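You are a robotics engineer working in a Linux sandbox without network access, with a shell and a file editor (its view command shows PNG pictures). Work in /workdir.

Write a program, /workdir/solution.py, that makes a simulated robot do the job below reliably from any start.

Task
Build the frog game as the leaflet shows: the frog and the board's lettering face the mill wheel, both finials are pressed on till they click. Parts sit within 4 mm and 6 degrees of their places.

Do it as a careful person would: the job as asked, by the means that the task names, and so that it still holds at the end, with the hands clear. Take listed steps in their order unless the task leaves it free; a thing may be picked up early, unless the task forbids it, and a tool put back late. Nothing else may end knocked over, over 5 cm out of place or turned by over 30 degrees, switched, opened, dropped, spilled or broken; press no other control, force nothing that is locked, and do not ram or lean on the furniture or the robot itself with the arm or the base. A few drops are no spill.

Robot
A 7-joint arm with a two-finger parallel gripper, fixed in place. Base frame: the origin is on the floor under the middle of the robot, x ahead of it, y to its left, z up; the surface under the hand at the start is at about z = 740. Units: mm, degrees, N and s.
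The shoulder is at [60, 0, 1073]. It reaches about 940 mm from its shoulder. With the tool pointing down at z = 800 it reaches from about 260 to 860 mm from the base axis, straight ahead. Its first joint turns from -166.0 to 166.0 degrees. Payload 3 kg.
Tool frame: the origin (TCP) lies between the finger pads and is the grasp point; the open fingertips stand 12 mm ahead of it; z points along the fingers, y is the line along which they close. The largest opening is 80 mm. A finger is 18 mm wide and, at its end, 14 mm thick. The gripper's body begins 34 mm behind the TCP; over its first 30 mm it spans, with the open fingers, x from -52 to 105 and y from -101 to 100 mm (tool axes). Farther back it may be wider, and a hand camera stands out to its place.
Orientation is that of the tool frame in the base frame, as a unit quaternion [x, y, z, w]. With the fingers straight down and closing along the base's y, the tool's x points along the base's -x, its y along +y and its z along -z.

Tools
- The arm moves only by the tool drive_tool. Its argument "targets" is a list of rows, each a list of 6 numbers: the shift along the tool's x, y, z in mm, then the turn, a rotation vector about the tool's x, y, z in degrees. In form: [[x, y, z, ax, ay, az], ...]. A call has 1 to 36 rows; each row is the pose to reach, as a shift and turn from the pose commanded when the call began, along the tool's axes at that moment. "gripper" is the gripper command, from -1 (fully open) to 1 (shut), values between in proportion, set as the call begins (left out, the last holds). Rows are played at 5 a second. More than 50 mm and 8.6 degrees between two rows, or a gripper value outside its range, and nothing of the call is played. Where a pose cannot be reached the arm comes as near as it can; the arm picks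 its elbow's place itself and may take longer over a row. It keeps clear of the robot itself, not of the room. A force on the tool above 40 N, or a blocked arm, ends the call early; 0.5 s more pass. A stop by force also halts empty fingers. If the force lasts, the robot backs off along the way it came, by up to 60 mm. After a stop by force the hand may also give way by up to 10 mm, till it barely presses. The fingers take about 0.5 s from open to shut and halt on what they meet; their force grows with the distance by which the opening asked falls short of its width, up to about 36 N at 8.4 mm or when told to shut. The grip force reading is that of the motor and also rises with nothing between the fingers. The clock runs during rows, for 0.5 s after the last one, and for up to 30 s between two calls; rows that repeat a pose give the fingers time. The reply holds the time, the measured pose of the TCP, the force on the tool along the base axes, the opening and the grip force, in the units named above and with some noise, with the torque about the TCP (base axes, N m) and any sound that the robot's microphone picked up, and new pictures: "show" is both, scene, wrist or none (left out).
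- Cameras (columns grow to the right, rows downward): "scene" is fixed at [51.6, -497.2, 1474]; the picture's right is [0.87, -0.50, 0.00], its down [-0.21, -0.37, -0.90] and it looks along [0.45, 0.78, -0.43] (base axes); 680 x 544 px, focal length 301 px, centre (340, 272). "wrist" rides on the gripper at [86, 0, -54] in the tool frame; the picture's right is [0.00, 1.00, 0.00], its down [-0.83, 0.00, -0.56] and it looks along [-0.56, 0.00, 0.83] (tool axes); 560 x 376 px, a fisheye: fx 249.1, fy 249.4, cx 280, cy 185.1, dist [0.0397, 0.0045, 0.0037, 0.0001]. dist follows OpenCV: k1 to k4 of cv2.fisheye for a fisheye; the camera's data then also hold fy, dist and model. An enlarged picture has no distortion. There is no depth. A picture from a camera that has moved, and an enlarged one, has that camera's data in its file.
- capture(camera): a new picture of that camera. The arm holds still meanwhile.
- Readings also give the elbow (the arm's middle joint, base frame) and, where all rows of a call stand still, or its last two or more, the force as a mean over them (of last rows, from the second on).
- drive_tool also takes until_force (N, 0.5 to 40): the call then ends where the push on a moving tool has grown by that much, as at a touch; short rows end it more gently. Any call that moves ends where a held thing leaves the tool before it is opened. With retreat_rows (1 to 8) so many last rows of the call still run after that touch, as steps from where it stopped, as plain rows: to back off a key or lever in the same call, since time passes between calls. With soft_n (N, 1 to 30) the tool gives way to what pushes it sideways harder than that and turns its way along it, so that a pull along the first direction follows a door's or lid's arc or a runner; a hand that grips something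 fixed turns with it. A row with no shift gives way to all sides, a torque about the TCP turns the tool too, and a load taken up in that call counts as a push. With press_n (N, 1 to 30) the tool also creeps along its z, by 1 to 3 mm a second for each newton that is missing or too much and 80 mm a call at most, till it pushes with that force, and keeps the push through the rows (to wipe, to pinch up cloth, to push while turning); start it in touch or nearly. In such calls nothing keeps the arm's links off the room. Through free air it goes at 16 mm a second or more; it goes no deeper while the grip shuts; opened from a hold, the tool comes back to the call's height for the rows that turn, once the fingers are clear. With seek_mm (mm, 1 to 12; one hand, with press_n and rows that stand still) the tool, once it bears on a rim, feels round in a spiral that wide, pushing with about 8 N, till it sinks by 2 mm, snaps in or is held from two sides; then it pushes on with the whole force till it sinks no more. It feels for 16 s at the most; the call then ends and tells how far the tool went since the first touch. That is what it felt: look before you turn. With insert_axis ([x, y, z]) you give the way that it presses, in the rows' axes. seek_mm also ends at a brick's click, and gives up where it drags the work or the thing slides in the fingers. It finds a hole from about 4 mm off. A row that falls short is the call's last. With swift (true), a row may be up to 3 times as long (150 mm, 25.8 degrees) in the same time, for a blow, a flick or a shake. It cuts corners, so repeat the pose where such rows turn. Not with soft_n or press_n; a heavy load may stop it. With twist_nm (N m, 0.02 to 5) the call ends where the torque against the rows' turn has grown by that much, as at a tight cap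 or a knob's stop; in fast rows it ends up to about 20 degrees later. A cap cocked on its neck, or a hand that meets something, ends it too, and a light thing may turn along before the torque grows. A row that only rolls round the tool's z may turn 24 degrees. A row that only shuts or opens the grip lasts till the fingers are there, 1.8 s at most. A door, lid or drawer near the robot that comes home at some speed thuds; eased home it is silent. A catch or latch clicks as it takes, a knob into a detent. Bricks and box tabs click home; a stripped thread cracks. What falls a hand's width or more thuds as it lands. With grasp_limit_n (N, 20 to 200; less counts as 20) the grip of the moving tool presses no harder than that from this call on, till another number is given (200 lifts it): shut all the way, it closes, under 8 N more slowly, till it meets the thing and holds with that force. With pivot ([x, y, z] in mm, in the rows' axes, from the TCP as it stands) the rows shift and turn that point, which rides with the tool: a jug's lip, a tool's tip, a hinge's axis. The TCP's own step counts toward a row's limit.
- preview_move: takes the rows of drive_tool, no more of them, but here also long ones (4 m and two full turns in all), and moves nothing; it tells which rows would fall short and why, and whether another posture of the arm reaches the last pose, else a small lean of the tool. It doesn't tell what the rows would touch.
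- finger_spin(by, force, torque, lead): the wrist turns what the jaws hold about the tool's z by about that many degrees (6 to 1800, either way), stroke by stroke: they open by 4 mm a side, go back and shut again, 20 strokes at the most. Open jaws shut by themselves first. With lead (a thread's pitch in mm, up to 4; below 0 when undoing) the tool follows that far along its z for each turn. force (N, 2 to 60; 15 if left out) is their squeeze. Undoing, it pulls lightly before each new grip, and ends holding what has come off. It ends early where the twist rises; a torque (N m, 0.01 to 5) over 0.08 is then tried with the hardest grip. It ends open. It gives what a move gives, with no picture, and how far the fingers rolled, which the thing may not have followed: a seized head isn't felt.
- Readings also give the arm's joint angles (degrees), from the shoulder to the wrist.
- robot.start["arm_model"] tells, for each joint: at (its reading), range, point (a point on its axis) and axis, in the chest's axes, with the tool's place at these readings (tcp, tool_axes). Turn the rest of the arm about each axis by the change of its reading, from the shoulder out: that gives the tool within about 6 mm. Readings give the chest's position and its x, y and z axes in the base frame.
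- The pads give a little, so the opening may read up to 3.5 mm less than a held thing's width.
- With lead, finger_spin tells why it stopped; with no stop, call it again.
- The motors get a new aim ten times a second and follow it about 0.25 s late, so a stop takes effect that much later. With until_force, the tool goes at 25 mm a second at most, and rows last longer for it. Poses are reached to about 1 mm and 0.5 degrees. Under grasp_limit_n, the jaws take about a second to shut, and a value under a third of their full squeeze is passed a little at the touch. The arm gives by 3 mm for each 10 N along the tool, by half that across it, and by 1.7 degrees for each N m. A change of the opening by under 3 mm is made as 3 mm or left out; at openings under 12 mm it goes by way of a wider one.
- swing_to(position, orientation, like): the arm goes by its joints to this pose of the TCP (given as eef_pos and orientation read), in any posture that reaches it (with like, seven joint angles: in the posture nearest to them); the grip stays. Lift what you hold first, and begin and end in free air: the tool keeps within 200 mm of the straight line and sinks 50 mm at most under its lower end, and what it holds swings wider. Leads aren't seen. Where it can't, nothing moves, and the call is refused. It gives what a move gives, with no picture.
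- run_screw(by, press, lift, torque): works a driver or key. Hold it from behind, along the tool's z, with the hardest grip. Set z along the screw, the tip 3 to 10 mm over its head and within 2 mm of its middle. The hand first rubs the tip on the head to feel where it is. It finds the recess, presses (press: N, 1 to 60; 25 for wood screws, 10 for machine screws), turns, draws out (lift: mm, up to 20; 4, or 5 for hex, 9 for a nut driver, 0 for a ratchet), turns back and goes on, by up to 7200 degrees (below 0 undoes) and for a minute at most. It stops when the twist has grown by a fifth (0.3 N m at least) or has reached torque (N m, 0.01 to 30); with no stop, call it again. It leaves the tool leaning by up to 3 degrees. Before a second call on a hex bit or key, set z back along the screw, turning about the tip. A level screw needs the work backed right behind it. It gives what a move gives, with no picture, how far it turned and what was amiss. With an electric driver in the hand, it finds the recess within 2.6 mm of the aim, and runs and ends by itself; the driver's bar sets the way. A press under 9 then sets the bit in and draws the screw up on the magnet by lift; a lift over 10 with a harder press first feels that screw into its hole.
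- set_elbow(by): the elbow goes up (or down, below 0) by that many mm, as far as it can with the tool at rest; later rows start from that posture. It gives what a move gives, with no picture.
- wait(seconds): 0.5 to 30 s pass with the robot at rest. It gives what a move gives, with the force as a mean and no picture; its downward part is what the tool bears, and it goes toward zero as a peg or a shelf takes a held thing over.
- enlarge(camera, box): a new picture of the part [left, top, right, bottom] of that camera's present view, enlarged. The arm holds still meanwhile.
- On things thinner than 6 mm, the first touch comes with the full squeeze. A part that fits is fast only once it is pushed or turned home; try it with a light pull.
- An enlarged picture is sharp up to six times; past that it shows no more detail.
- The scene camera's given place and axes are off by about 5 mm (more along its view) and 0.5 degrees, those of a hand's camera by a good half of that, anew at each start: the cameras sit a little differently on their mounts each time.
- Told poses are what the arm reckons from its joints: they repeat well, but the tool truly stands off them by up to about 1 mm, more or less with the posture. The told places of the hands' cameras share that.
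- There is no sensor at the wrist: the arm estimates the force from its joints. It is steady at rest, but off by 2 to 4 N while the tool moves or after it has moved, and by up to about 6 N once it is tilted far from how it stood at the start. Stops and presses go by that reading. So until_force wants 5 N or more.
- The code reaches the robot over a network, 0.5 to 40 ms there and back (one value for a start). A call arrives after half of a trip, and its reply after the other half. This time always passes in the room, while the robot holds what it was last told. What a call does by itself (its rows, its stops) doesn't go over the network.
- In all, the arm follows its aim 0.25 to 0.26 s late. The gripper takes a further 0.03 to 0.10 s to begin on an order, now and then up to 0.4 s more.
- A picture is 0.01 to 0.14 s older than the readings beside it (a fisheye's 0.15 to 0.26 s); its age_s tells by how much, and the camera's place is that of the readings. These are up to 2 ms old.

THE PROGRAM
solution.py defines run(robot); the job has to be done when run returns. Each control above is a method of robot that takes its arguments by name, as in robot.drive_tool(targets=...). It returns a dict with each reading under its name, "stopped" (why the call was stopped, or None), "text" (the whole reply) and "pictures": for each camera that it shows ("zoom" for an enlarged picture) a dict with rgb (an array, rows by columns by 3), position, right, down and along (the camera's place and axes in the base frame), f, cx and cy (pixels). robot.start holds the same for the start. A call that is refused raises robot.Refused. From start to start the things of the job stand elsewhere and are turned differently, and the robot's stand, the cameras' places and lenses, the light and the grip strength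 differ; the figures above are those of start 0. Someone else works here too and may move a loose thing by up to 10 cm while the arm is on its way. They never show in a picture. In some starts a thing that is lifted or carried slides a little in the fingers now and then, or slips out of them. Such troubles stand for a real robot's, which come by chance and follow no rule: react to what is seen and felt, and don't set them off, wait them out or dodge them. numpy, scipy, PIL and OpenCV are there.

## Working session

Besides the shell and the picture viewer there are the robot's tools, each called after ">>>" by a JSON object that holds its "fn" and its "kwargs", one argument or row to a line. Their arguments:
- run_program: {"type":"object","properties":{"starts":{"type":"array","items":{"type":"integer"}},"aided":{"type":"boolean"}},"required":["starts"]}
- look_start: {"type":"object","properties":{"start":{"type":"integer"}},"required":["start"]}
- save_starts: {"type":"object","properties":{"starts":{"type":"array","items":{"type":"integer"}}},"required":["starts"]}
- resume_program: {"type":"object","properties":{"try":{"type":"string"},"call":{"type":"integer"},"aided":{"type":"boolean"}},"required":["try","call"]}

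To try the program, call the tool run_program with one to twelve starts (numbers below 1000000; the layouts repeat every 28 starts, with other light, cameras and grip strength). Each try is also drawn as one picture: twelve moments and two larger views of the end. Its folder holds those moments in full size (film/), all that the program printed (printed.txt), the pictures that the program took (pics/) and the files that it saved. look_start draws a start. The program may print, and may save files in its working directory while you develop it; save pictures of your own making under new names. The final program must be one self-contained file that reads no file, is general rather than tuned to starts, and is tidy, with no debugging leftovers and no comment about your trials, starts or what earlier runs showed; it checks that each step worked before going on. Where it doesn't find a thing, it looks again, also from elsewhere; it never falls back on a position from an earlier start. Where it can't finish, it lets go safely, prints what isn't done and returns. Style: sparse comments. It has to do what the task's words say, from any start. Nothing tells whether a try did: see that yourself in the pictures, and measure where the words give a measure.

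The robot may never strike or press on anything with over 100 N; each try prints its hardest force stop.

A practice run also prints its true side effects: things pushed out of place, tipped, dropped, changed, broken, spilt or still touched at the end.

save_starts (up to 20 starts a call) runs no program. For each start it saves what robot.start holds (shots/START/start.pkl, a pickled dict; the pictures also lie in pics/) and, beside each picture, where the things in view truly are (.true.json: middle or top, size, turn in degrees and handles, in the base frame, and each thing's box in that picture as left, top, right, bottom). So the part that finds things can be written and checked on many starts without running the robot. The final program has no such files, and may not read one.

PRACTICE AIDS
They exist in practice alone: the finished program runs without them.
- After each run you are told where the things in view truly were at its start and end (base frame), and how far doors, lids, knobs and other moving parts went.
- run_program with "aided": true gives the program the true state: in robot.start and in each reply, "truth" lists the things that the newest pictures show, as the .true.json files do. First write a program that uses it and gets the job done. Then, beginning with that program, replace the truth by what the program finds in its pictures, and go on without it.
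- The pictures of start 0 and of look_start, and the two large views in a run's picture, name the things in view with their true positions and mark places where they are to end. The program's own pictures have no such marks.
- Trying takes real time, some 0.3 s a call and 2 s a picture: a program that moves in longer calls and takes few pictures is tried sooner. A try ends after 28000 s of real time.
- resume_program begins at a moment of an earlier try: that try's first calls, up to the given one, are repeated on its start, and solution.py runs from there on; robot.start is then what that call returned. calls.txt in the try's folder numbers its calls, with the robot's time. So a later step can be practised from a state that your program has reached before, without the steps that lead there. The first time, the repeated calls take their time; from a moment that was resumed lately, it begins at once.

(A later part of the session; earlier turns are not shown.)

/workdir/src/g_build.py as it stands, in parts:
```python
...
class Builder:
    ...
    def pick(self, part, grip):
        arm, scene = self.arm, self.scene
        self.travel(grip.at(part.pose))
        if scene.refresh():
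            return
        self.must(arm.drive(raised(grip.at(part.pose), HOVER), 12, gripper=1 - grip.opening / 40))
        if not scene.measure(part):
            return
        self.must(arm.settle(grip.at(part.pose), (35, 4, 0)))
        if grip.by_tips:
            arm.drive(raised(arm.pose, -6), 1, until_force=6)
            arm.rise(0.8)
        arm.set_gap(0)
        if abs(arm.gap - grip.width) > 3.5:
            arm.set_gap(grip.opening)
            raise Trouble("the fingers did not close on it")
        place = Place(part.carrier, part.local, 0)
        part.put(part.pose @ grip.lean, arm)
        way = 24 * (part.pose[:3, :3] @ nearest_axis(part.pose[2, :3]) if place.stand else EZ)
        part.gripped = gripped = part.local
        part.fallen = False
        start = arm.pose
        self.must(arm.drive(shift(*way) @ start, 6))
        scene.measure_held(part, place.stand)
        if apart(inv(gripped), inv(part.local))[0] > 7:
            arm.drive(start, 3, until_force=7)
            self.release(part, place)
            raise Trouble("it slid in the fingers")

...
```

```bash
cd /workdir; for r in runs/01[3-9]* runs/02*; do [ -f $r/log.txt ] && grep -B1 "^SLID" $r/log.txt | grep FIT | awk -v r=${r#runs/} '{print r, $0}' | sed 's/  */ /g; s/measure_held //; s/q=[0-9.]*\///; s/\[[0-9. ]*\] [-0-9/]* d/d/' | cut -c1-120; done | grep -v "016_start3[79]\|016_start42\|013_\|014_" | head -50; echo; grep -h "left the tool" runs/0*/log.txt | cut -c1-100; grep "#8[4-9] \|#9[0-2] \|REFUSED" runs/024_start52/log.txt | cut -c1-200
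```

```text
015_start30 FIT47 hoop 0.49 n=95 d [-0.4 0.4 -0.5 -1.1 1.1 0.7] tr [-1.5 0.4 -0.8] 142/1
015_start30 FIT57 hoop 0.53 n=89 d [ 0.1 -0.5 -0.4 -0.8 1.4 0. ] tr [-1. 1.1 -0.8] -38/1
015_start30 FIT102 finial 0.50 n=154 d [-0.1 -0.1 1.2 5.1 0.3 -6.9] tr [0.8 0.5 1.1] 143/90
015_start33 FIT47 hoop 0.52 n=149 d [ 0.6 -0.5 -0.2 0.3 0.4 0.2] tr [ 0.7 0.4 -0.4] -137/0
015_start33 FIT109 finial 0.49 n=121 d [ 0.5 -0.1 0.7 0.3 2.4 -0.1] tr [ 0.9 0.4 -0.3] -116/0
015_start41 FIT47 hoop 0.43 n=156 d [ 0.4 -0.3 0.1 0.5 -0.6 -0.9] tr [-0.1 0.2 1.1] -45/0
015_start41 FIT57 hoop 0.51 n=95 d [ 0.9 -0.3 3.5 -1.1 2.2 0.2] tr [-1. 1.9 4.3] -49/1
015_start41 FIT61 corner post 0.63 n=52 d [-0.6 0.1 -0.8 0. 0.1 -0. ] tr [-0.2 0.6 0.5] -47/0
015_start41 FIT71 corner post 0.64 n=166 d [ 1.1 0. 0.4 0. -0.4 -0. ] tr [-1.1 1. 2.1] 42/0
015_start41 FIT100 side board 0.65 n=76 d [-0.3 1.1 -0.3 0.1 0.2 0.2] tr [-1.3 -1.1 1.2] -49/1
015_start41 FIT103 finial 0.59 n=158 d [-1. -0.8 1.6 1.3 0.2 1.7] tr [-0.6 -0.4 1.5] 157/90
016_start29 FIT38 hoop 0.48 n=110 d [ 0.3 -0.6 -1.4 -0.5 -0.2 -0.3] tr [ 0.1 1. -0.4] -36/1
016_start29 FIT41 hoop 0.57 n=88 d [-0. -0. 0.8 -0.5 2.3 -0.2] tr [ 0.4 1.5 -1.1] 52/0
016_start31 FIT36 hoop 0.51 n=148 d [-0.4 1.3 1.7 1.6 -2.1 -0.8] tr [-0.4 0.8 2.8] 130/1
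016_start31 FIT38 hoop 0.45 n=132 d [ 0. -0. -0.3 0.1 5.1 -0.6] tr [ 0.6 -2.1 2.7] 129/3
016_start31 FIT40 hoop 0.45 n=125 d [-0.2 0.1 -0.5 2.3 1.6 -0.4] tr [ 1. -2. 1.8] 130/5
016_start31 FIT42 hoop 0.44 n=132 d [-0. -0.5 -1. 5.3 -8.3 0.8] tr [-1.2 1.4 0.5] 130/5
016_start31 FIT44 hoop 0.51 n=128 d [ 0.4 -1.4 -3. 0.2 5. -0.3] tr [ 0.7 -1.7 -2.8] 128/4
016_start31 FIT46 hoop 0.50 n=134 d [-0.2 -0.8 0.7 1.2 -0.2 -0. ] tr [ 0.7 -2.2 -2. ] 129/1
016_start31 FIT48 hoop 0.52 n=129 d [-0.3 -1.2 0.9 1.9 -0.4 0.1] tr [ 0.9 -1.9 -1.5] 130/2
016_start31 FIT50 hoop 0.54 n=78 d [-0.1 -0.1 -0.2 0.6 0.8 0. ] tr [ 0.8 -2.6 -1.7] 130/0
016_start31 FIT78 back board 0.65 n=102 d [-0.1 0.3 -1.4 0. 0.2 0.1] tr [ 0.4 0.4 -1.6] 129/0
016_start31 FIT92 side board 0.76 n=124 d [ 0. 0.1 -1.9 0.1 -0.3 -0. ] tr [-0.7 0.2 -1.5] 130/0
016_start31 FIT97 finial 0.29 n=108 d [-7.6 0.4 6.8 -2.5 -9.5 0.7] tr [-4. 0.3 10.6] -82/90
016_start31 FIT100 finial 0.45 n=155 d [ 0.3 -0.1 0.1 0.2 -0. -0. ] tr [ 0.1 0.9 -0.9] -120/0
016_start31 FIT111 finial 0.55 n=117 d [-0.1 0.9 0.5 -2.7 0.2 -4.1] tr [-1.3 0.5 0.7] -88/90
016_start31 FIT112 finial 0.52 n=119 d [ 0.4 0.6 0.5 -1.9 -0. -2.2] tr [ 0.3 0.6 -0.2] -143/1
016_start34 FIT26 mill wheel 0.63 n=112 d [-0.5 -0.5 0.6 -0.3 0.3 0.2] tr [-0.2 -0.3 0.4] -153/10
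016_start34 FIT38 hoop 0.57 n=112 d [ 0.8 -0.4 -3.9 0.9 0.5 0. ] tr [-1.9 -0.4 -3.5] -153/1
016_start34 FIT40 hoop 0.59 n=102 d [-0.4 -0.2 3.4 -0.7 0.8 -0.1] tr [-1.4 0. -0.3] -153/0
016_start34 FIT54 corner post 0.76 n=140 d [ 0.8 -0.1 -0.5 0.1 -0.3 -0. ] tr [0.5 0.8 1.4] -63/1
016_start34 FIT85 finial 0.44 n=154 d [ 0.3 0.2 0.6 -0.2 0.8 -0.3] tr [-0.3 -0.5 0.5] 176/0
016_start36 FIT32 hoop 0.45 n=144 d [ 0.2 -2.2 -3.2 -1.1 1.7 -1.4] tr [-1.1 1.3 -3.3] -29/2
016_start36 FIT35 hoop 0.51 n=99 d [ 0.1 1.5 2.9 -0.7 -0.3 -0.4] tr [ 1.6 -0.9 -0.2] -153/0
016_start36 FIT39 hoop 0.56 n=109 d [ 0. -0.7 -0.1 -0.8 0.1 -0. ] tr [-0.8 -0.6 0.6] -29/1
016_start36 FIT42 hoop 0.49 n=77 d [-0. 0.1 -0.4 0.4 5.7 -0.1] tr [ 3.3 2.1 -0.6] -152/0
016_start36 FIT48 hoop 0.55 n=91 d [ 0.1 0.1 -0.1 0.5 2.1 -0.1] tr [1.4 1.3 0.7] -152/1
016_start36 FIT50 hoop 0.56 n=96 d [-0.2 -0. -0.6 0.5 2.9 -0.2] tr [3. 1.8 0.9] -152/3
016_start36 FIT52 hoop 0.58 n=92 d [ 0.2 0.2 0.3 0.1 1.1 -0.2] tr [3.4 1.5 0.6] -152/5
016_start36 FIT56 hoop 0.58 n=88 d [-0.1 -0.1 -0.3 0.2 4.2 -0.1] tr [3.2 2. 0.8] -152/4
016_start36 FIT58 hoop 0.59 n=87 d [-0.3 -0.3 -0.3 0.8 4.1 -0.4] tr [3.9 2.4 0.7] -153/7
016_start36 FIT60 hoop 0.61 n=87 d [-0.2 0.3 -0. 0.7 0.1 -0.2] tr [3.8 1.3 1.5] -153/10
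016_start36 FIT64 hoop 0.59 n=85 d [-0.4 -0. -0.4 0.7 0.4 -0.3] tr [2.4 1. 0.8] -153/8
016_start36 FIT69 hoop 0.62 n=107 d [-1.4 0.7 -1.6 -0.2 -2.1 0. ] tr [-1.5 0.3 -0.9] -30/8
016_start36 FIT71 hoop 0.61 n=108 d [-0.3 0.7 0.5 -0.9 -0.8 0.6] tr [-1.6 -0.3 -0.6] -30/6
016_start36 FIT73 hoop 0.61 n=90 d [ 2. 0.2 3.1 -0.4 0.1 0.4] tr [-1.1 0.2 3.4] -30/4
016_start36 FIT77 hoop 0.51 n=112 d [-0. -0.2 -0.8 -1.1 1.3 0.2] tr [-0.5 -1.1 -1.2] 28/2
016_start36 FIT83 corner post 0.54 n=178 d [ 0.4 0.5 19.9 -0. -0. 0. ] tr [ 1.2 -0.2 -1.3] -29/0
016_start38 FIT22 frog 0.51 n=174 d [-0.1 0.2 -0.4 -0.1 -0.3 -0.4] tr [ 1.2 0.1 -0.7] -100/0
016_start38 FIT32 hoop 0.55 n=149 d [-0. -1. 1.4 -1.4 -0.8 0.1] tr [-0.1 0. 1.8] -46/2

  #358 443s drive 8 {} [162.7, 728.9, 993.9] F [-1.1, -1.4, -0.5] g 0.0 stopped in row 7: the held t
  #356 503s drive 17 {} [572.2, 219.2, 788.5] F [-2.2, -1.7, -0.4] g 0.0 stopped in row 16: the held
  #71 93s drive 6 {} [517.6, 280.2, 939.7] F [0.2, 0.0, -0.4] g 0.0 stopped in row 6: the held thing
  #321 419s swing 0 {} [105.9, 791.9, 1034.9] F [-1.0, -1.1, -1.3] g 0.0 the held thing left the too
  #385 468s drive 5 {} [671.8, 245.2, 781.8] F [-1.1, -1.5, -0.7] g 0.0 stopped in row 5: the held t
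  #104 136s drive 5 {} [665.0, 361.4, 833.6] F [-2.2, -0.4, -1.1] g 0.0 stopped in row 5: the held t
  #205 258s swing 0 {} [514.7, 666.6, 1038.0] F [-7.4, 5.4, 0.2] g 0.0 the held thing left the tool;
  #112 150s drive 5 {} [646.2, 414.0, 836.7] F [-1.3, 0.2, -0.4] g 0.0 stopped in row 5: the held th
  #162 211s drive 4 {} [598.7, 363.1, 836.4] F [-2.0, 1.1, -0.5] g 0.0 stopped in row 4: the held th
  #313 394s drive 5 {} [450.3, 226.6, 941.3] F [0.3, 0.0, -0.9] g 0.0 stopped in row 5: the held thi
  #84 109s swing 0 {} [780.0, 268.4, 1074.1] F [0.0, 2.3, -0.6] g 80.0 
  #85 110s wait 0 {'seconds': 0.5} [779.2, 269.8, 1074.4] F [0.7, 1.8, -0.6] g 80.0 
  #87 113s swing 0 {} [235.1, 588.9, 1114.1] F [-0.1, 0.9, -0.4] g 80.0 
  REFUSED swing_to it found no way there; nothing moved
  #88 120s drive 20 {} [-179.8, 366.6, 1091.2] F [1.0, 1.8, 0.1] g 80.0 
  #89 122s wait 0 {'seconds': 0.5} [-179.8, 366.6, 1091.2] F [0.8, 1.6, 0.0] g 80.0 
```

```bash
cd /workdir && wc -l src/*.py dev/*.py && cat mk.sh && cat src/a_geometry.py src/b_parts.py
```

```text
   217 src/a_geometry.py
   210 src/b_parts.py
   290 src/c_vision.py
    71 src/d_kinematics.py
    97 src/e_arm.py
   342 src/f_scene.py
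   562 src/g_build.py
    49 dev/base0.py
    21 dev/col.py
    31 dev/colours.py
    27 dev/det.py
    16 dev/ed.py
    19 dev/held.py
    25 dev/ld.py
    45 dev/m_more.py
    43 dev/m_parts.py
    30 dev/m_table.py
    66 dev/pl.py
    11 dev/res.py
    66 dev/shape.py
    13 dev/st.py
    21 dev/t.py
    16 dev/t1.py
    13 dev/t2.py
    19 dev/top.py
   101 dev/trace.py
    22 dev/tri.py
    15 dev/vm.py
    45 dev/x_collect.py
    20 dev/x_drop.py
    11 dev/x_side.py
  2534 total
#!/bin/bash
cd /workdir; cat src/[a-z]_*.py > solution.py
[ "$1" = final ] || cat dev/trace.py $@ >> solution.py
python3 -c "
import time;t=time.time()
exec(open('/workdir/solution.py').read());print('ok',round(time.time()-t,1))"
"""Builds the frog game. Lengths are in mm, angles in degrees, poses are 4x4 matrices."""
import itertools
from contextlib import suppress
from dataclasses import dataclass, replace
from functools import lru_cache

import cv2
import numpy as np
from numpy.linalg import inv, norm
from scipy.spatial import ConvexHull, KDTree
from scipy.spatial.transform import Rotation

# ---------------------------------------------------------------- geometry

EX, EY, EZ = np.eye(3)
SAME = np.eye(4)


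def shift(x=0.0, y=0.0, z=0.0):
    T = np.eye(4)
    T[:3, 3] = x, y, z
    return T


def twist(v):
    T = shift(*v[:3])
    T[:3, :3] = cv2.Rodrigues(np.radians(np.array(v[3:], float)))[0]
    return T


def untwist(T):
    return np.r_[T[:3, 3], Rotation.from_matrix(T[:3, :3]).as_rotvec(degrees=True)]


def rx(a):
    return twist([0, 0, 0, a, 0, 0])


def ry(a):
    return twist([0, 0, 0, 0, a, 0])


def rz(a):
    return twist([0, 0, 0, 0, 0, a])


def frame(origin, axes):
    T = shift(*origin)
    T[:3, :3] = axes
    return T


def apply(T, points):
    return np.asarray(points, float) @ T[:3, :3].T + T[:3, 3]


def unit(v):
    return v / np.maximum(norm(v, axis=-1, keepdims=True), 1e-9)


def heading(v):
    return np.degrees(np.arctan2(v[1], v[0]))


def angle(a, b):
    return np.degrees(np.arccos(np.clip(unit(a) @ unit(b), -1, 1)))


def apart(A, B):
    v = untwist(inv(A) @ B)
    return norm(v[:3]), norm(v[3:])


def onto(a, b):
    """The least turn that takes one direction to the other."""
    return twist([0, 0, 0, *(angle(a, b) * unit(np.cross(a, b)))])


def raised(T, height):
    return shift(z=height) @ T


def circle(radius, n=24):
    a = np.arange(n) * 2 * np.pi / n
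    return radius * np.c_[np.cos(a), np.sin(a), np.zeros(n)]


def along(a, b, spacing):
    n = max(1, int(round(norm(b - a) / spacing)))
    return a + np.outer((np.arange(n) + 0.5) / n, b - a)


class Solid:
    """A convex piece. One without a colour only hides and blocks other things."""

    def __init__(self, points, colour=None):
        hull = ConvexHull(np.asarray(points, float))
        self.colour = colour
        self.corners = hull.points[hull.vertices]
        self.planes = hull.equations[np.unique(hull.equations.round(4), axis=0, return_index=True)[1]]
        self.edges = []
        normals = hull.equations[:, :3]
        for i, neighbours in enumerate(hull.neighbors):
            for k, j in enumerate(neighbours):
                if j > i and normals[i] @ normals[j] < 0.99999:
                    a, b = hull.points[np.delete(hull.simplices[i], k)]
                    self.edges.append((a, b, normals[i], normals[j], normals[i] + normals[j], colour))


def box(xs, ys, zs, colour=None):
    return Solid(list(itertools.product(xs, ys, zs)), colour)


def lathe(profile, colour=None, T=SAME, n=20):
    return Solid(apply(T, np.vstack([circle(r, n) + z * EZ for r, z in profile])), colour)


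def prism(outline, axis, limits, colour=None):
    return Solid([np.insert(np.array(p, float), axis, v) for p in outline for v in limits], colour)


def ellipsoid(centre, radii, colour=None, pitch=0.0):
    a = np.radians(np.arange(0, 181, 30))
    T = shift(*centre) @ rx(pitch) @ np.diag([*radii, 1.0])
    return lathe(list(zip(np.sin(a), np.cos(a))), colour, T, 14)


def rim(loop, normal, colour):
    """Edges of a hole or a printed mark in a face of the given colour."""
    loop = np.asarray(loop, float)
    middle = loop.mean(0)
    return [(a, b, normal, normal, middle - (a + b) / 2, colour) for a, b in zip(loop, np.roll(loop, 1, 0))]


class Model:
    """A rigid thing made of convex pieces, with sample points along its edges."""

    def __init__(self, solids, rims=(), spacing=3.0):
        self.solids = solids
        self.corners = np.vstack([s.corners for s in solids])
        self.low, self.high = self.corners.min(0), self.corners.max(0)
        self.middle = (self.low + self.high) / 2
        self.radius = norm(self.corners - self.middle, axis=1).max()
        self.hull = self.corners[ConvexHull(self.corners).vertices]
        edges = [e for s in solids for e in s.edges]
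        wire = np.vstack([self.hull, self.corners, *(along(a, b, 4) for a, b, *_ in edges)])
        self.wire = wire[np.unique(np.floor(wire / 4), axis=0, return_index=True)[1]]
        rows = [(p, unit(b - a), n1, n2, unit(out), colour)
                for a, b, n1, n2, out, colour in edges + list(rims) if colour for p in along(a, b, spacing)]
        if rows:
            self.points, self.tangents, self.left, self.right, self.outward, self.colours = map(np.array, zip(*rows))
            bend = np.sum(self.left * self.right, axis=1)
            self.flat, self.sharp = bend > 0.99999, bend < 0.75

    def hides(self, eye, points):
        """Which of the segments from the eye to the points pass through the thing."""
        rays = points - eye
        t = np.clip(rays @ (self.middle - eye) / np.sum(rays * rays, axis=1), 0, 1)
        near = np.flatnonzero(norm(eye + t[:, None] * rays - self.middle, axis=1) < self.radius)
        hidden = np.zeros(len(points), bool)
        for solid in self.solids if len(near) else []:
            rate = rays[near] @ solid.planes[:, :3].T + 1e-12
            t = -(solid.planes[:, :3] @ eye + solid.planes[:, 3]) / rate
            enter = np.where(rate < 0, t, 0).max(1)
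            hidden[near] |= enter < np.where(rate > 0, t, 1).min(1).clip(None, 1)
        return hidden

    def clearance(self, points, limit):
        """A lower bound on the distance of the points from the thing, up to the limit."""
        points = points[np.all((points > self.low - limit) & (points < self.high + limit), axis=1)]
        for solid in self.solids if len(points) else []:
            limit = min(limit, (points @ solid.planes[:, :3].T + solid.planes[:, 3]).max(1).min())
        return limit


def joined(placed):
    return Model([Solid(apply(T, s.corners), s.colour) for model, T in placed for s in model.solids])


def distance(first, A, second, B, limit):
    """A lower bound on the distance between two placed models, up to the limit."""
    T = inv(A) @ B
    if norm(apply(T, second.middle) - first.middle) > first.radius + second.radius + limit:
        return limit
    return min(first.clearance(apply(T, second.wire), limit), second.clearance(apply(inv(T), first.wire), limit))


def bottom(model, T):
    return apply(T, model.hull)[:, 2].min()


def top(model, T):
    return apply(T, model.hull)[:, 2].max()


def resting(model, turn):
    """The pose in which the model, turned like that, lies on the plane z = 0 over the origin."""
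    x, y, _ = apply(turn, model.middle)
    return shift(-x, -y, -bottom(model, turn)) @ turn


def nearest_axis(v):
    return np.sign(v) * (np.arange(3) == abs(v).argmax())


def levelled(model, T, floor):
    """The nearest pose in which the model lies square on a floor at that height."""
    turn = onto(T[:3, :3] @ nearest_axis(T[2, :3]), EZ) @ T
    return shift(*apply(T, model.middle)[:2], floor) @ resting(model, turn)


def line(start, end, step):
    v = untwist(inv(start) @ end)
    n = int(max(norm(v[:3]) / step, norm(v[3:]) / 8)) + 1
    return [start @ twist(v * (k + 1) / n) for k in range(n)]


# ---------------------------------------------------------------- the things

BENCH_Z = 740.0
DECK = 70.0
SIDES = (-1, 1)


def table_model():
    solids = [box((-150, 150), (-110, 110), (50, DECK), "green"), box((-149, 149), (-109, 109), (0, 50))]
    rims = rim(circle(21) + [0, -54, DECK], EZ, "green")
    for s in SIDES:
        solids += [
            box((s * 124, s * 127.7), (-92, 70), (DECK, DECK + 8.7), "wood"),
            box((s * 136.8, s * 140.5), (-92, 70), (DECK, DECK + 8.7), "wood"),
            box((s * 124, s * 140.5), (-92, -86.2), (DECK, DECK + 8.7), "wood"),
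            box((s * 24.7, s * 28.65), (3.3, 75.1), (DECK, DECK + 5.7), "wood"),
            box((-28.65, 28.65), (39.2 + s * 31.75, 39.2 + s * 35.9), (DECK, DECK + 5.7), "wood"),
            box((s * 25, s * 30), (-64, -44), (DECK, DECK + 19), "grey"),
            box((s * 33.7, s * 35.7), (-64, -44), (DECK, DECK + 29.7), "grey"),
        ]
        rims += rim(circle(16) + [s * 80, -54, DECK], EZ, "green") + rim(circle(21) + [s * 80, 40, DECK], EZ, "green")
        rims += rim(apply(shift(s * 132.1, 92.1, DECK) @ rz(45), circle(10.25, 4)), EZ, "green")
        for t in SIDES:
            prong = [(-54 + t * y, DECK + z) for y, z in ((3.4, 0), (10, 0), (10, 32), (7, 32), (3.4, 26))]
            solids.append(prism(prong, 0, (s * 25, s * 30), "grey"))
            rims += rim(circle(4.5, 16) + [s * 80 + t * 26, -54, DECK], EZ, "green")
    return Model(solids, rims, 4)


def frog_model():
    plate = [(s * (24 - inset), t * (31 - inset), z) for s in SIDES for t in SIDES
             for inset, z in ((2, 0), (0, 2), (0, 12))]
    solids = [
        Solid(plate, "grey"),
        ellipsoid((0, 8, 27.4), (20, 20, 17.7), "lime"),
        ellipsoid((0, -4, 38), (17, 16, 17), "lime"),
        ellipsoid((0, -14.5, 47.5), (18, 17.5, 5.1), "lime", 7),
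        ellipsoid((0, -9.1, 63.4), (18, 17.7, 5.4), "lime", -37),
        ellipsoid((0, -8.8, 53), (13.2, 14.7, 5), "red"),
    ]
    for s in SIDES:
        leg = np.vstack([circle(4.5, 10) + [s * 15.1, -24.6, 12], circle(4.5, 10) + [s * 17.1, -12, 32]])
        solids += [ellipsoid((s * 10.1, -0.8, 67.8), (5.6, 5.6, 5.6), "lime"),
                   ellipsoid((s * 14, 15, 19.7), (10, 10.3, 10.4), "lime"), Solid(leg, "lime")]
    return Model(solids, spacing=2.5)


def wheel_model():
    paddle = box((-19, 19), (-18.9, 18.9), (-1.4, 1.4)).corners
    return Model([*(Solid(apply(rx(s * 45), paddle), "yellow") for s in SIDES),
                  lathe([(2.9, -32.3), (2.9, 32.3)], "grey", ry(90))], spacing=2)


def hoop_model():
    rings = [apply(shift(z=36) @ ry(-a) @ shift(26.7), circle(3.9, 14)) for a in range(0, 181, 30)]
    legs = [lathe([(2.5, 0), (3.9, 1.5), (3.9, 36)], "brass", shift(s * 26), 14) for s in SIDES]
    return Model(legs + [Solid(np.vstack(pair), "brass") for pair in zip(rings, rings[1:])], spacing=2)


def post_model():
    tenon = [(s * w, t * w, z) for s in SIDES for t in SIDES for w, z in ((5, 0), (7, 2), (7, 19))]
    solids = [Solid(tenon, "wood"), box((-6, 6), (-6, 6), (19, 114), "wood"),
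              lathe([(4, 114), (4, 123), (3, 125)], "wood", n=16)]
    for s, t in itertools.product(SIDES, SIDES):
        solids.append(Solid([(s * x, t * y, z) for inner, z in ((4.4, 19), (4.4, 110), (5.8, 114))
                             for x in (inner, 11) for y in (inner, 11)], "wood"))
    return Model(solids, spacing=2)


def back_board_model():
    half = [(121, 0), (125.2, 5), (125.2, 90.5), (40, 114.5), (0, 118)]
    stripe = [(-95, -4, 40), (95, -4, 40), (95, -4, 48), (-95, -4, 48)]
    return Model([prism([(s * x, z) for s in SIDES for x, z in half], 1, (-4, 4), "green")], rim(stripe, -EY, "green"), 2)


def side_board_model():
    outline = [(82.5, 0), (85.5, 3), (85.5, 92), (55, 92), (-70, 44), (-85.5, 30), (-85.5, 3), (-82.5, 0)]
    return Model([prism(outline, 0, (-4, 4), "red")], spacing=2)


def finial_model():
    ball = [(9, 12), (12, 16), (13.35, 19.3), (13.35, 24.2), (11.7, 30), (4.9, 35), (1, 35.7)]
    return Model([lathe(profile, "red", n=32) for profile in ([(14, 0), (14, 5.1), (9, 7.1)], [(9, 7), (9, 12)], ball)],
                 rim(circle(4.9, 12), -EZ, "red"), 1.5)


def holder_model():
    return Model([box((-90, 90), (-55, 55), (0, 21.6), "brown")], spacing=4)


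def rack_model():
    blocks = [box((x + s * 5, x + s * 13), (y - 10, y + 10), (8, 26)) for x in (-52, 0, 52) for s in SIDES for y in (-55, 55)]
    return Model([box((-70, 70), (-80, 80), (0, 8), "brown"), *blocks], spacing=4)


def leaflet_model():
    sheet = prism([(-95.5, 4), (60, 266), (61, 265), (-94.5, 3)], 0, (-210.5, 210.5), "paper")
    return Model([sheet, prism([(-93, 0), (-93, 3), (61, 263), (96, 0)], 0, (-209.5, 209.5))], spacing=8)


@lru_cache(maxsize=None)
def gripper_model(gap):
    solids = [prism([(s * x, z) for s in SIDES for x, z in ((23, -35), (33, -85), (33, -100))], 1, (-101, 101))]
    for s in SIDES:
        for outline in (((0, 12), (14, 12), (14, -10), (0, -10)), ((8, -10), (15, -10), (28, -26), (28, -36), (12, -36))):
            solids.append(prism([(s * (gap / 2 + y), z) for y, z in outline], 0, (-9.2, 9.2)))
    return Model(solids)


@lru_cache(maxsize=None)
def hand_model(gap):
    camera = prism([(66, -60), (100, -39), (106, -44), (116, -66), (65, -115), (30, -115)], 1, (-17, 17))
    return Model([*gripper_model(gap).solids, camera, box((-53, -28), (-28, 28), (-48, -112)),
                  box((-38, 38), (-94, 94), (-100, -155)), lathe([(47, -104), (50, -175), (56, -295)], n=12)])


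ROD = Model([lathe([(1, 0), (1, 1)], n=10)])
DOWN = ry(180)
EIGHT_WAYS = tuple(rz(a) for a in range(0, 360, 45))


@dataclass
class Grip:
    pose: np.ndarray  # of the tool, in the part's frame
    width: float
    cost: float = 0.0
    lean: np.ndarray = None  # how closing the fingers tips the part in its slot
    opening: float = 0.0
    by_tips: bool = False

    def at(self, pose):
        return pose @ self.lean @ self.pose


def grips(width, points, azimuths, tilts, rolls=(0,), leans=(0,), back=0, cost=0.0, play=14):
    """All mixes of the choices, each angle either way; upright ones at the first point cost least."""
    found = []
    azimuths = sorted({(s * a + b) % 360 for s in SIDES for a in azimuths for b in (0, 180)})
    both = [sorted({s * v for v in values for s in SIDES}) for values in (tilts, rolls, leans)]
    for point, azimuth, tilt, roll, lean in itertools.product(points, azimuths, *both):
        pose = shift(*point) @ rz(azimuth) @ ry(tilt) @ rx(roll) @ shift(z=back) @ DOWN
        extra = norm(np.subtract(point, points[0])) / 100 + (abs(tilt) + abs(roll)) / 60 + abs(lean) / 2
        opening = min(width + play + 3 * abs(lean) + abs(roll) / 5, 80)
        found.append(Grip(pose, width, cost + extra, rz(azimuth) @ rx(lean) @ rz(-azimuth), opening))
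    return found


def lying(turn, found):
    """Grips that are given for a part which is turned like that."""
    return [replace(g, pose=inv(turn) @ g.pose) for g in found]


UP_TO_55 = (0, 12, 24, 35, 45, 55)
ALL_ROUND = (*UP_TO_55, 70, 90, 110, 125, 140)

FROG_GRIPS = (grips(39.5, [(0, 0, 45)], [90], ALL_ROUND)
              + grips(40.5, [(0, 0, 45)], [70, 90], ALL_ROUND, (0, 14), cost=1.5, play=18)
              + grips(62, [(0, 0, 15)], [0], ALL_ROUND[3:], (0, 12), cost=2, play=18))
WHEEL_GRIPS = (grips(28, [(0, 0, 16.5)], [0], UP_TO_55, (0, 11))
               + grips(28, [(-8, 0, 16.5), (8, 0, 16.5)], [0], range(0, 31, 6), (0, 7, 14), cost=1.5)
               + grips(64.5, [(0, 0, 0)], [90, 78], UP_TO_55, (0, 11), cost=2))
HOOP_GRIPS = (grips(7.5, [(0, 0, 62.5)], [0], (0, 10, 20, 30), (0, 14, 28), back=4)
              + grips(59.5, [(0, 0, 34)], [90], ALL_ROUND[3:], (0, 12), back=3, cost=3, play=12))
POST_GRIPS = (grips(22, [(0, 0, 97), (0, 0, 75), (0, 0, 50)], [0, 90], ALL_ROUND)
              + grips(22, [(0, 0, 97), (0, 0, 75), (0, 0, 50)], [0, 90], ALL_ROUND, cost=2, play=6)
              + grips(22, [(0, 0, 97), (0, 0, 75)], [0, 90], (35, 45, 55), back=9, cost=2))
BACK_GRIPS = grips(8, [(0, 0, 99), (-50, 0, 94), (50, 0, 94), (-95, 0, 83), (95, 0, 83)], [0], range(0, 41, 8), leans=(0, 4))
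SIDE_GRIPS = (grips(8, [(0, 12, 58), (0, 50, 73), (0, -25, 45), (0, -60, 33)], [90], range(0, 57, 8), leans=(0, 4))
              + [g for y, height in ((-30, 62), (-55, 52), (-15, 68))
                 for g in lying(rx(-90), grips(height, [(0, height / 2, -y)], [0], ALL_ROUND[3:], (0, 14), back=3, cost=3, play=12))])
FINIAL_GRIPS = (grips(26.5, [(0, 0, 22)], range(0, 91, 30), ALL_ROUND)
                + lying(ry(90), grips(26.5, [(22, 0, 0)], [0, 12], UP_TO_55, (0, 12), cost=2.5, play=18))
                + [g for back in (0, 5) for g in lying(ry(90), grips(
                    36, [(15, 0, 0)], range(30, 91, 15), UP_TO_55, (0, 12), back=back, cost=3.5 + back / 2, play=18))])


@dataclass
class Kind:
    name: str
    model: Model
    patch: tuple  # colour, width and height of what catches the eye, and how far off the middle that may be
    lies: tuple = (SAME,)  # the ways it can lie, the usual one first
    grips: list = ()
    alike: tuple = (SAME,)  # turns that leave it the same in its seat
    same: tuple = (SAME,)  # turns that can't be seen
    stands: tuple = ()  # the ways it can be put down on the bench

    def usual(self, pose):
        """Of the poses that look the same, the one nearest to the usual way of lying."""
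        return pose @ max(self.same, key=lambda turn: pose[2, :3] @ turn[:3, :3] @ self.lies[0][2, :3])


TABLE = Kind("game table", table_model(), ("green", 200, DECK, 50))
RACK = Kind("board rack", rack_model(), ("red", 90, 50, 80))
HOLDER = Kind("post holder", holder_model(), ("brass", 30, 65, 80))
LEAFLET = Kind("leaflet", leaflet_model(), ("paper", 250, 80, 200))
FROG = Kind("frog", frog_model(), ("lime", 45, 40, 24), (SAME,), FROG_GRIPS, stands=EIGHT_WAYS)
WHEEL = Kind("mill wheel", wheel_model(), ("yellow", 30, 18, 14), (SAME,), WHEEL_GRIPS,
             [rz(a) @ rx(b) for b in (0, -10, 10, -20, 20) for a in (0, 180)], [rx(a) for a in range(0, 360, 90)], EIGHT_WAYS[:4])
HOOP = Kind("hoop", hoop_model(), ("brass", 40, 4, 36), (rx(90),), HOOP_GRIPS, (SAME, rz(180)),
            stands=[T @ rx(90) for T in EIGHT_WAYS])
POST = Kind("corner post", post_model(), ("wood", 40, 11, 60), (ry(90), SAME), POST_GRIPS, EIGHT_WAYS[::2],
            stands=[T @ ry(90) for T in EIGHT_WAYS])
BACK = Kind("back board", back_board_model(), ("green", 110, 8, 70), (rx(90), rx(-90)), BACK_GRIPS,
            stands=EIGHT_WAYS)
SIDE = Kind("side board", side_board_model(), ("red", 70, 8, 50), (ry(90), ry(-90)), SIDE_GRIPS,
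            stands=[T @ ry(a) for T in EIGHT_WAYS for a in (0, 90, -90)])
FINIAL = Kind("finial", finial_model(), ("red", 27, 14, 14), (ry(90), SAME), FINIAL_GRIPS, [rz(a) for a in range(0, 360, 15)],
              [rz(a) for a in range(360)], (SAME, *(T @ ry(90) for T in EIGHT_WAYS)))
```

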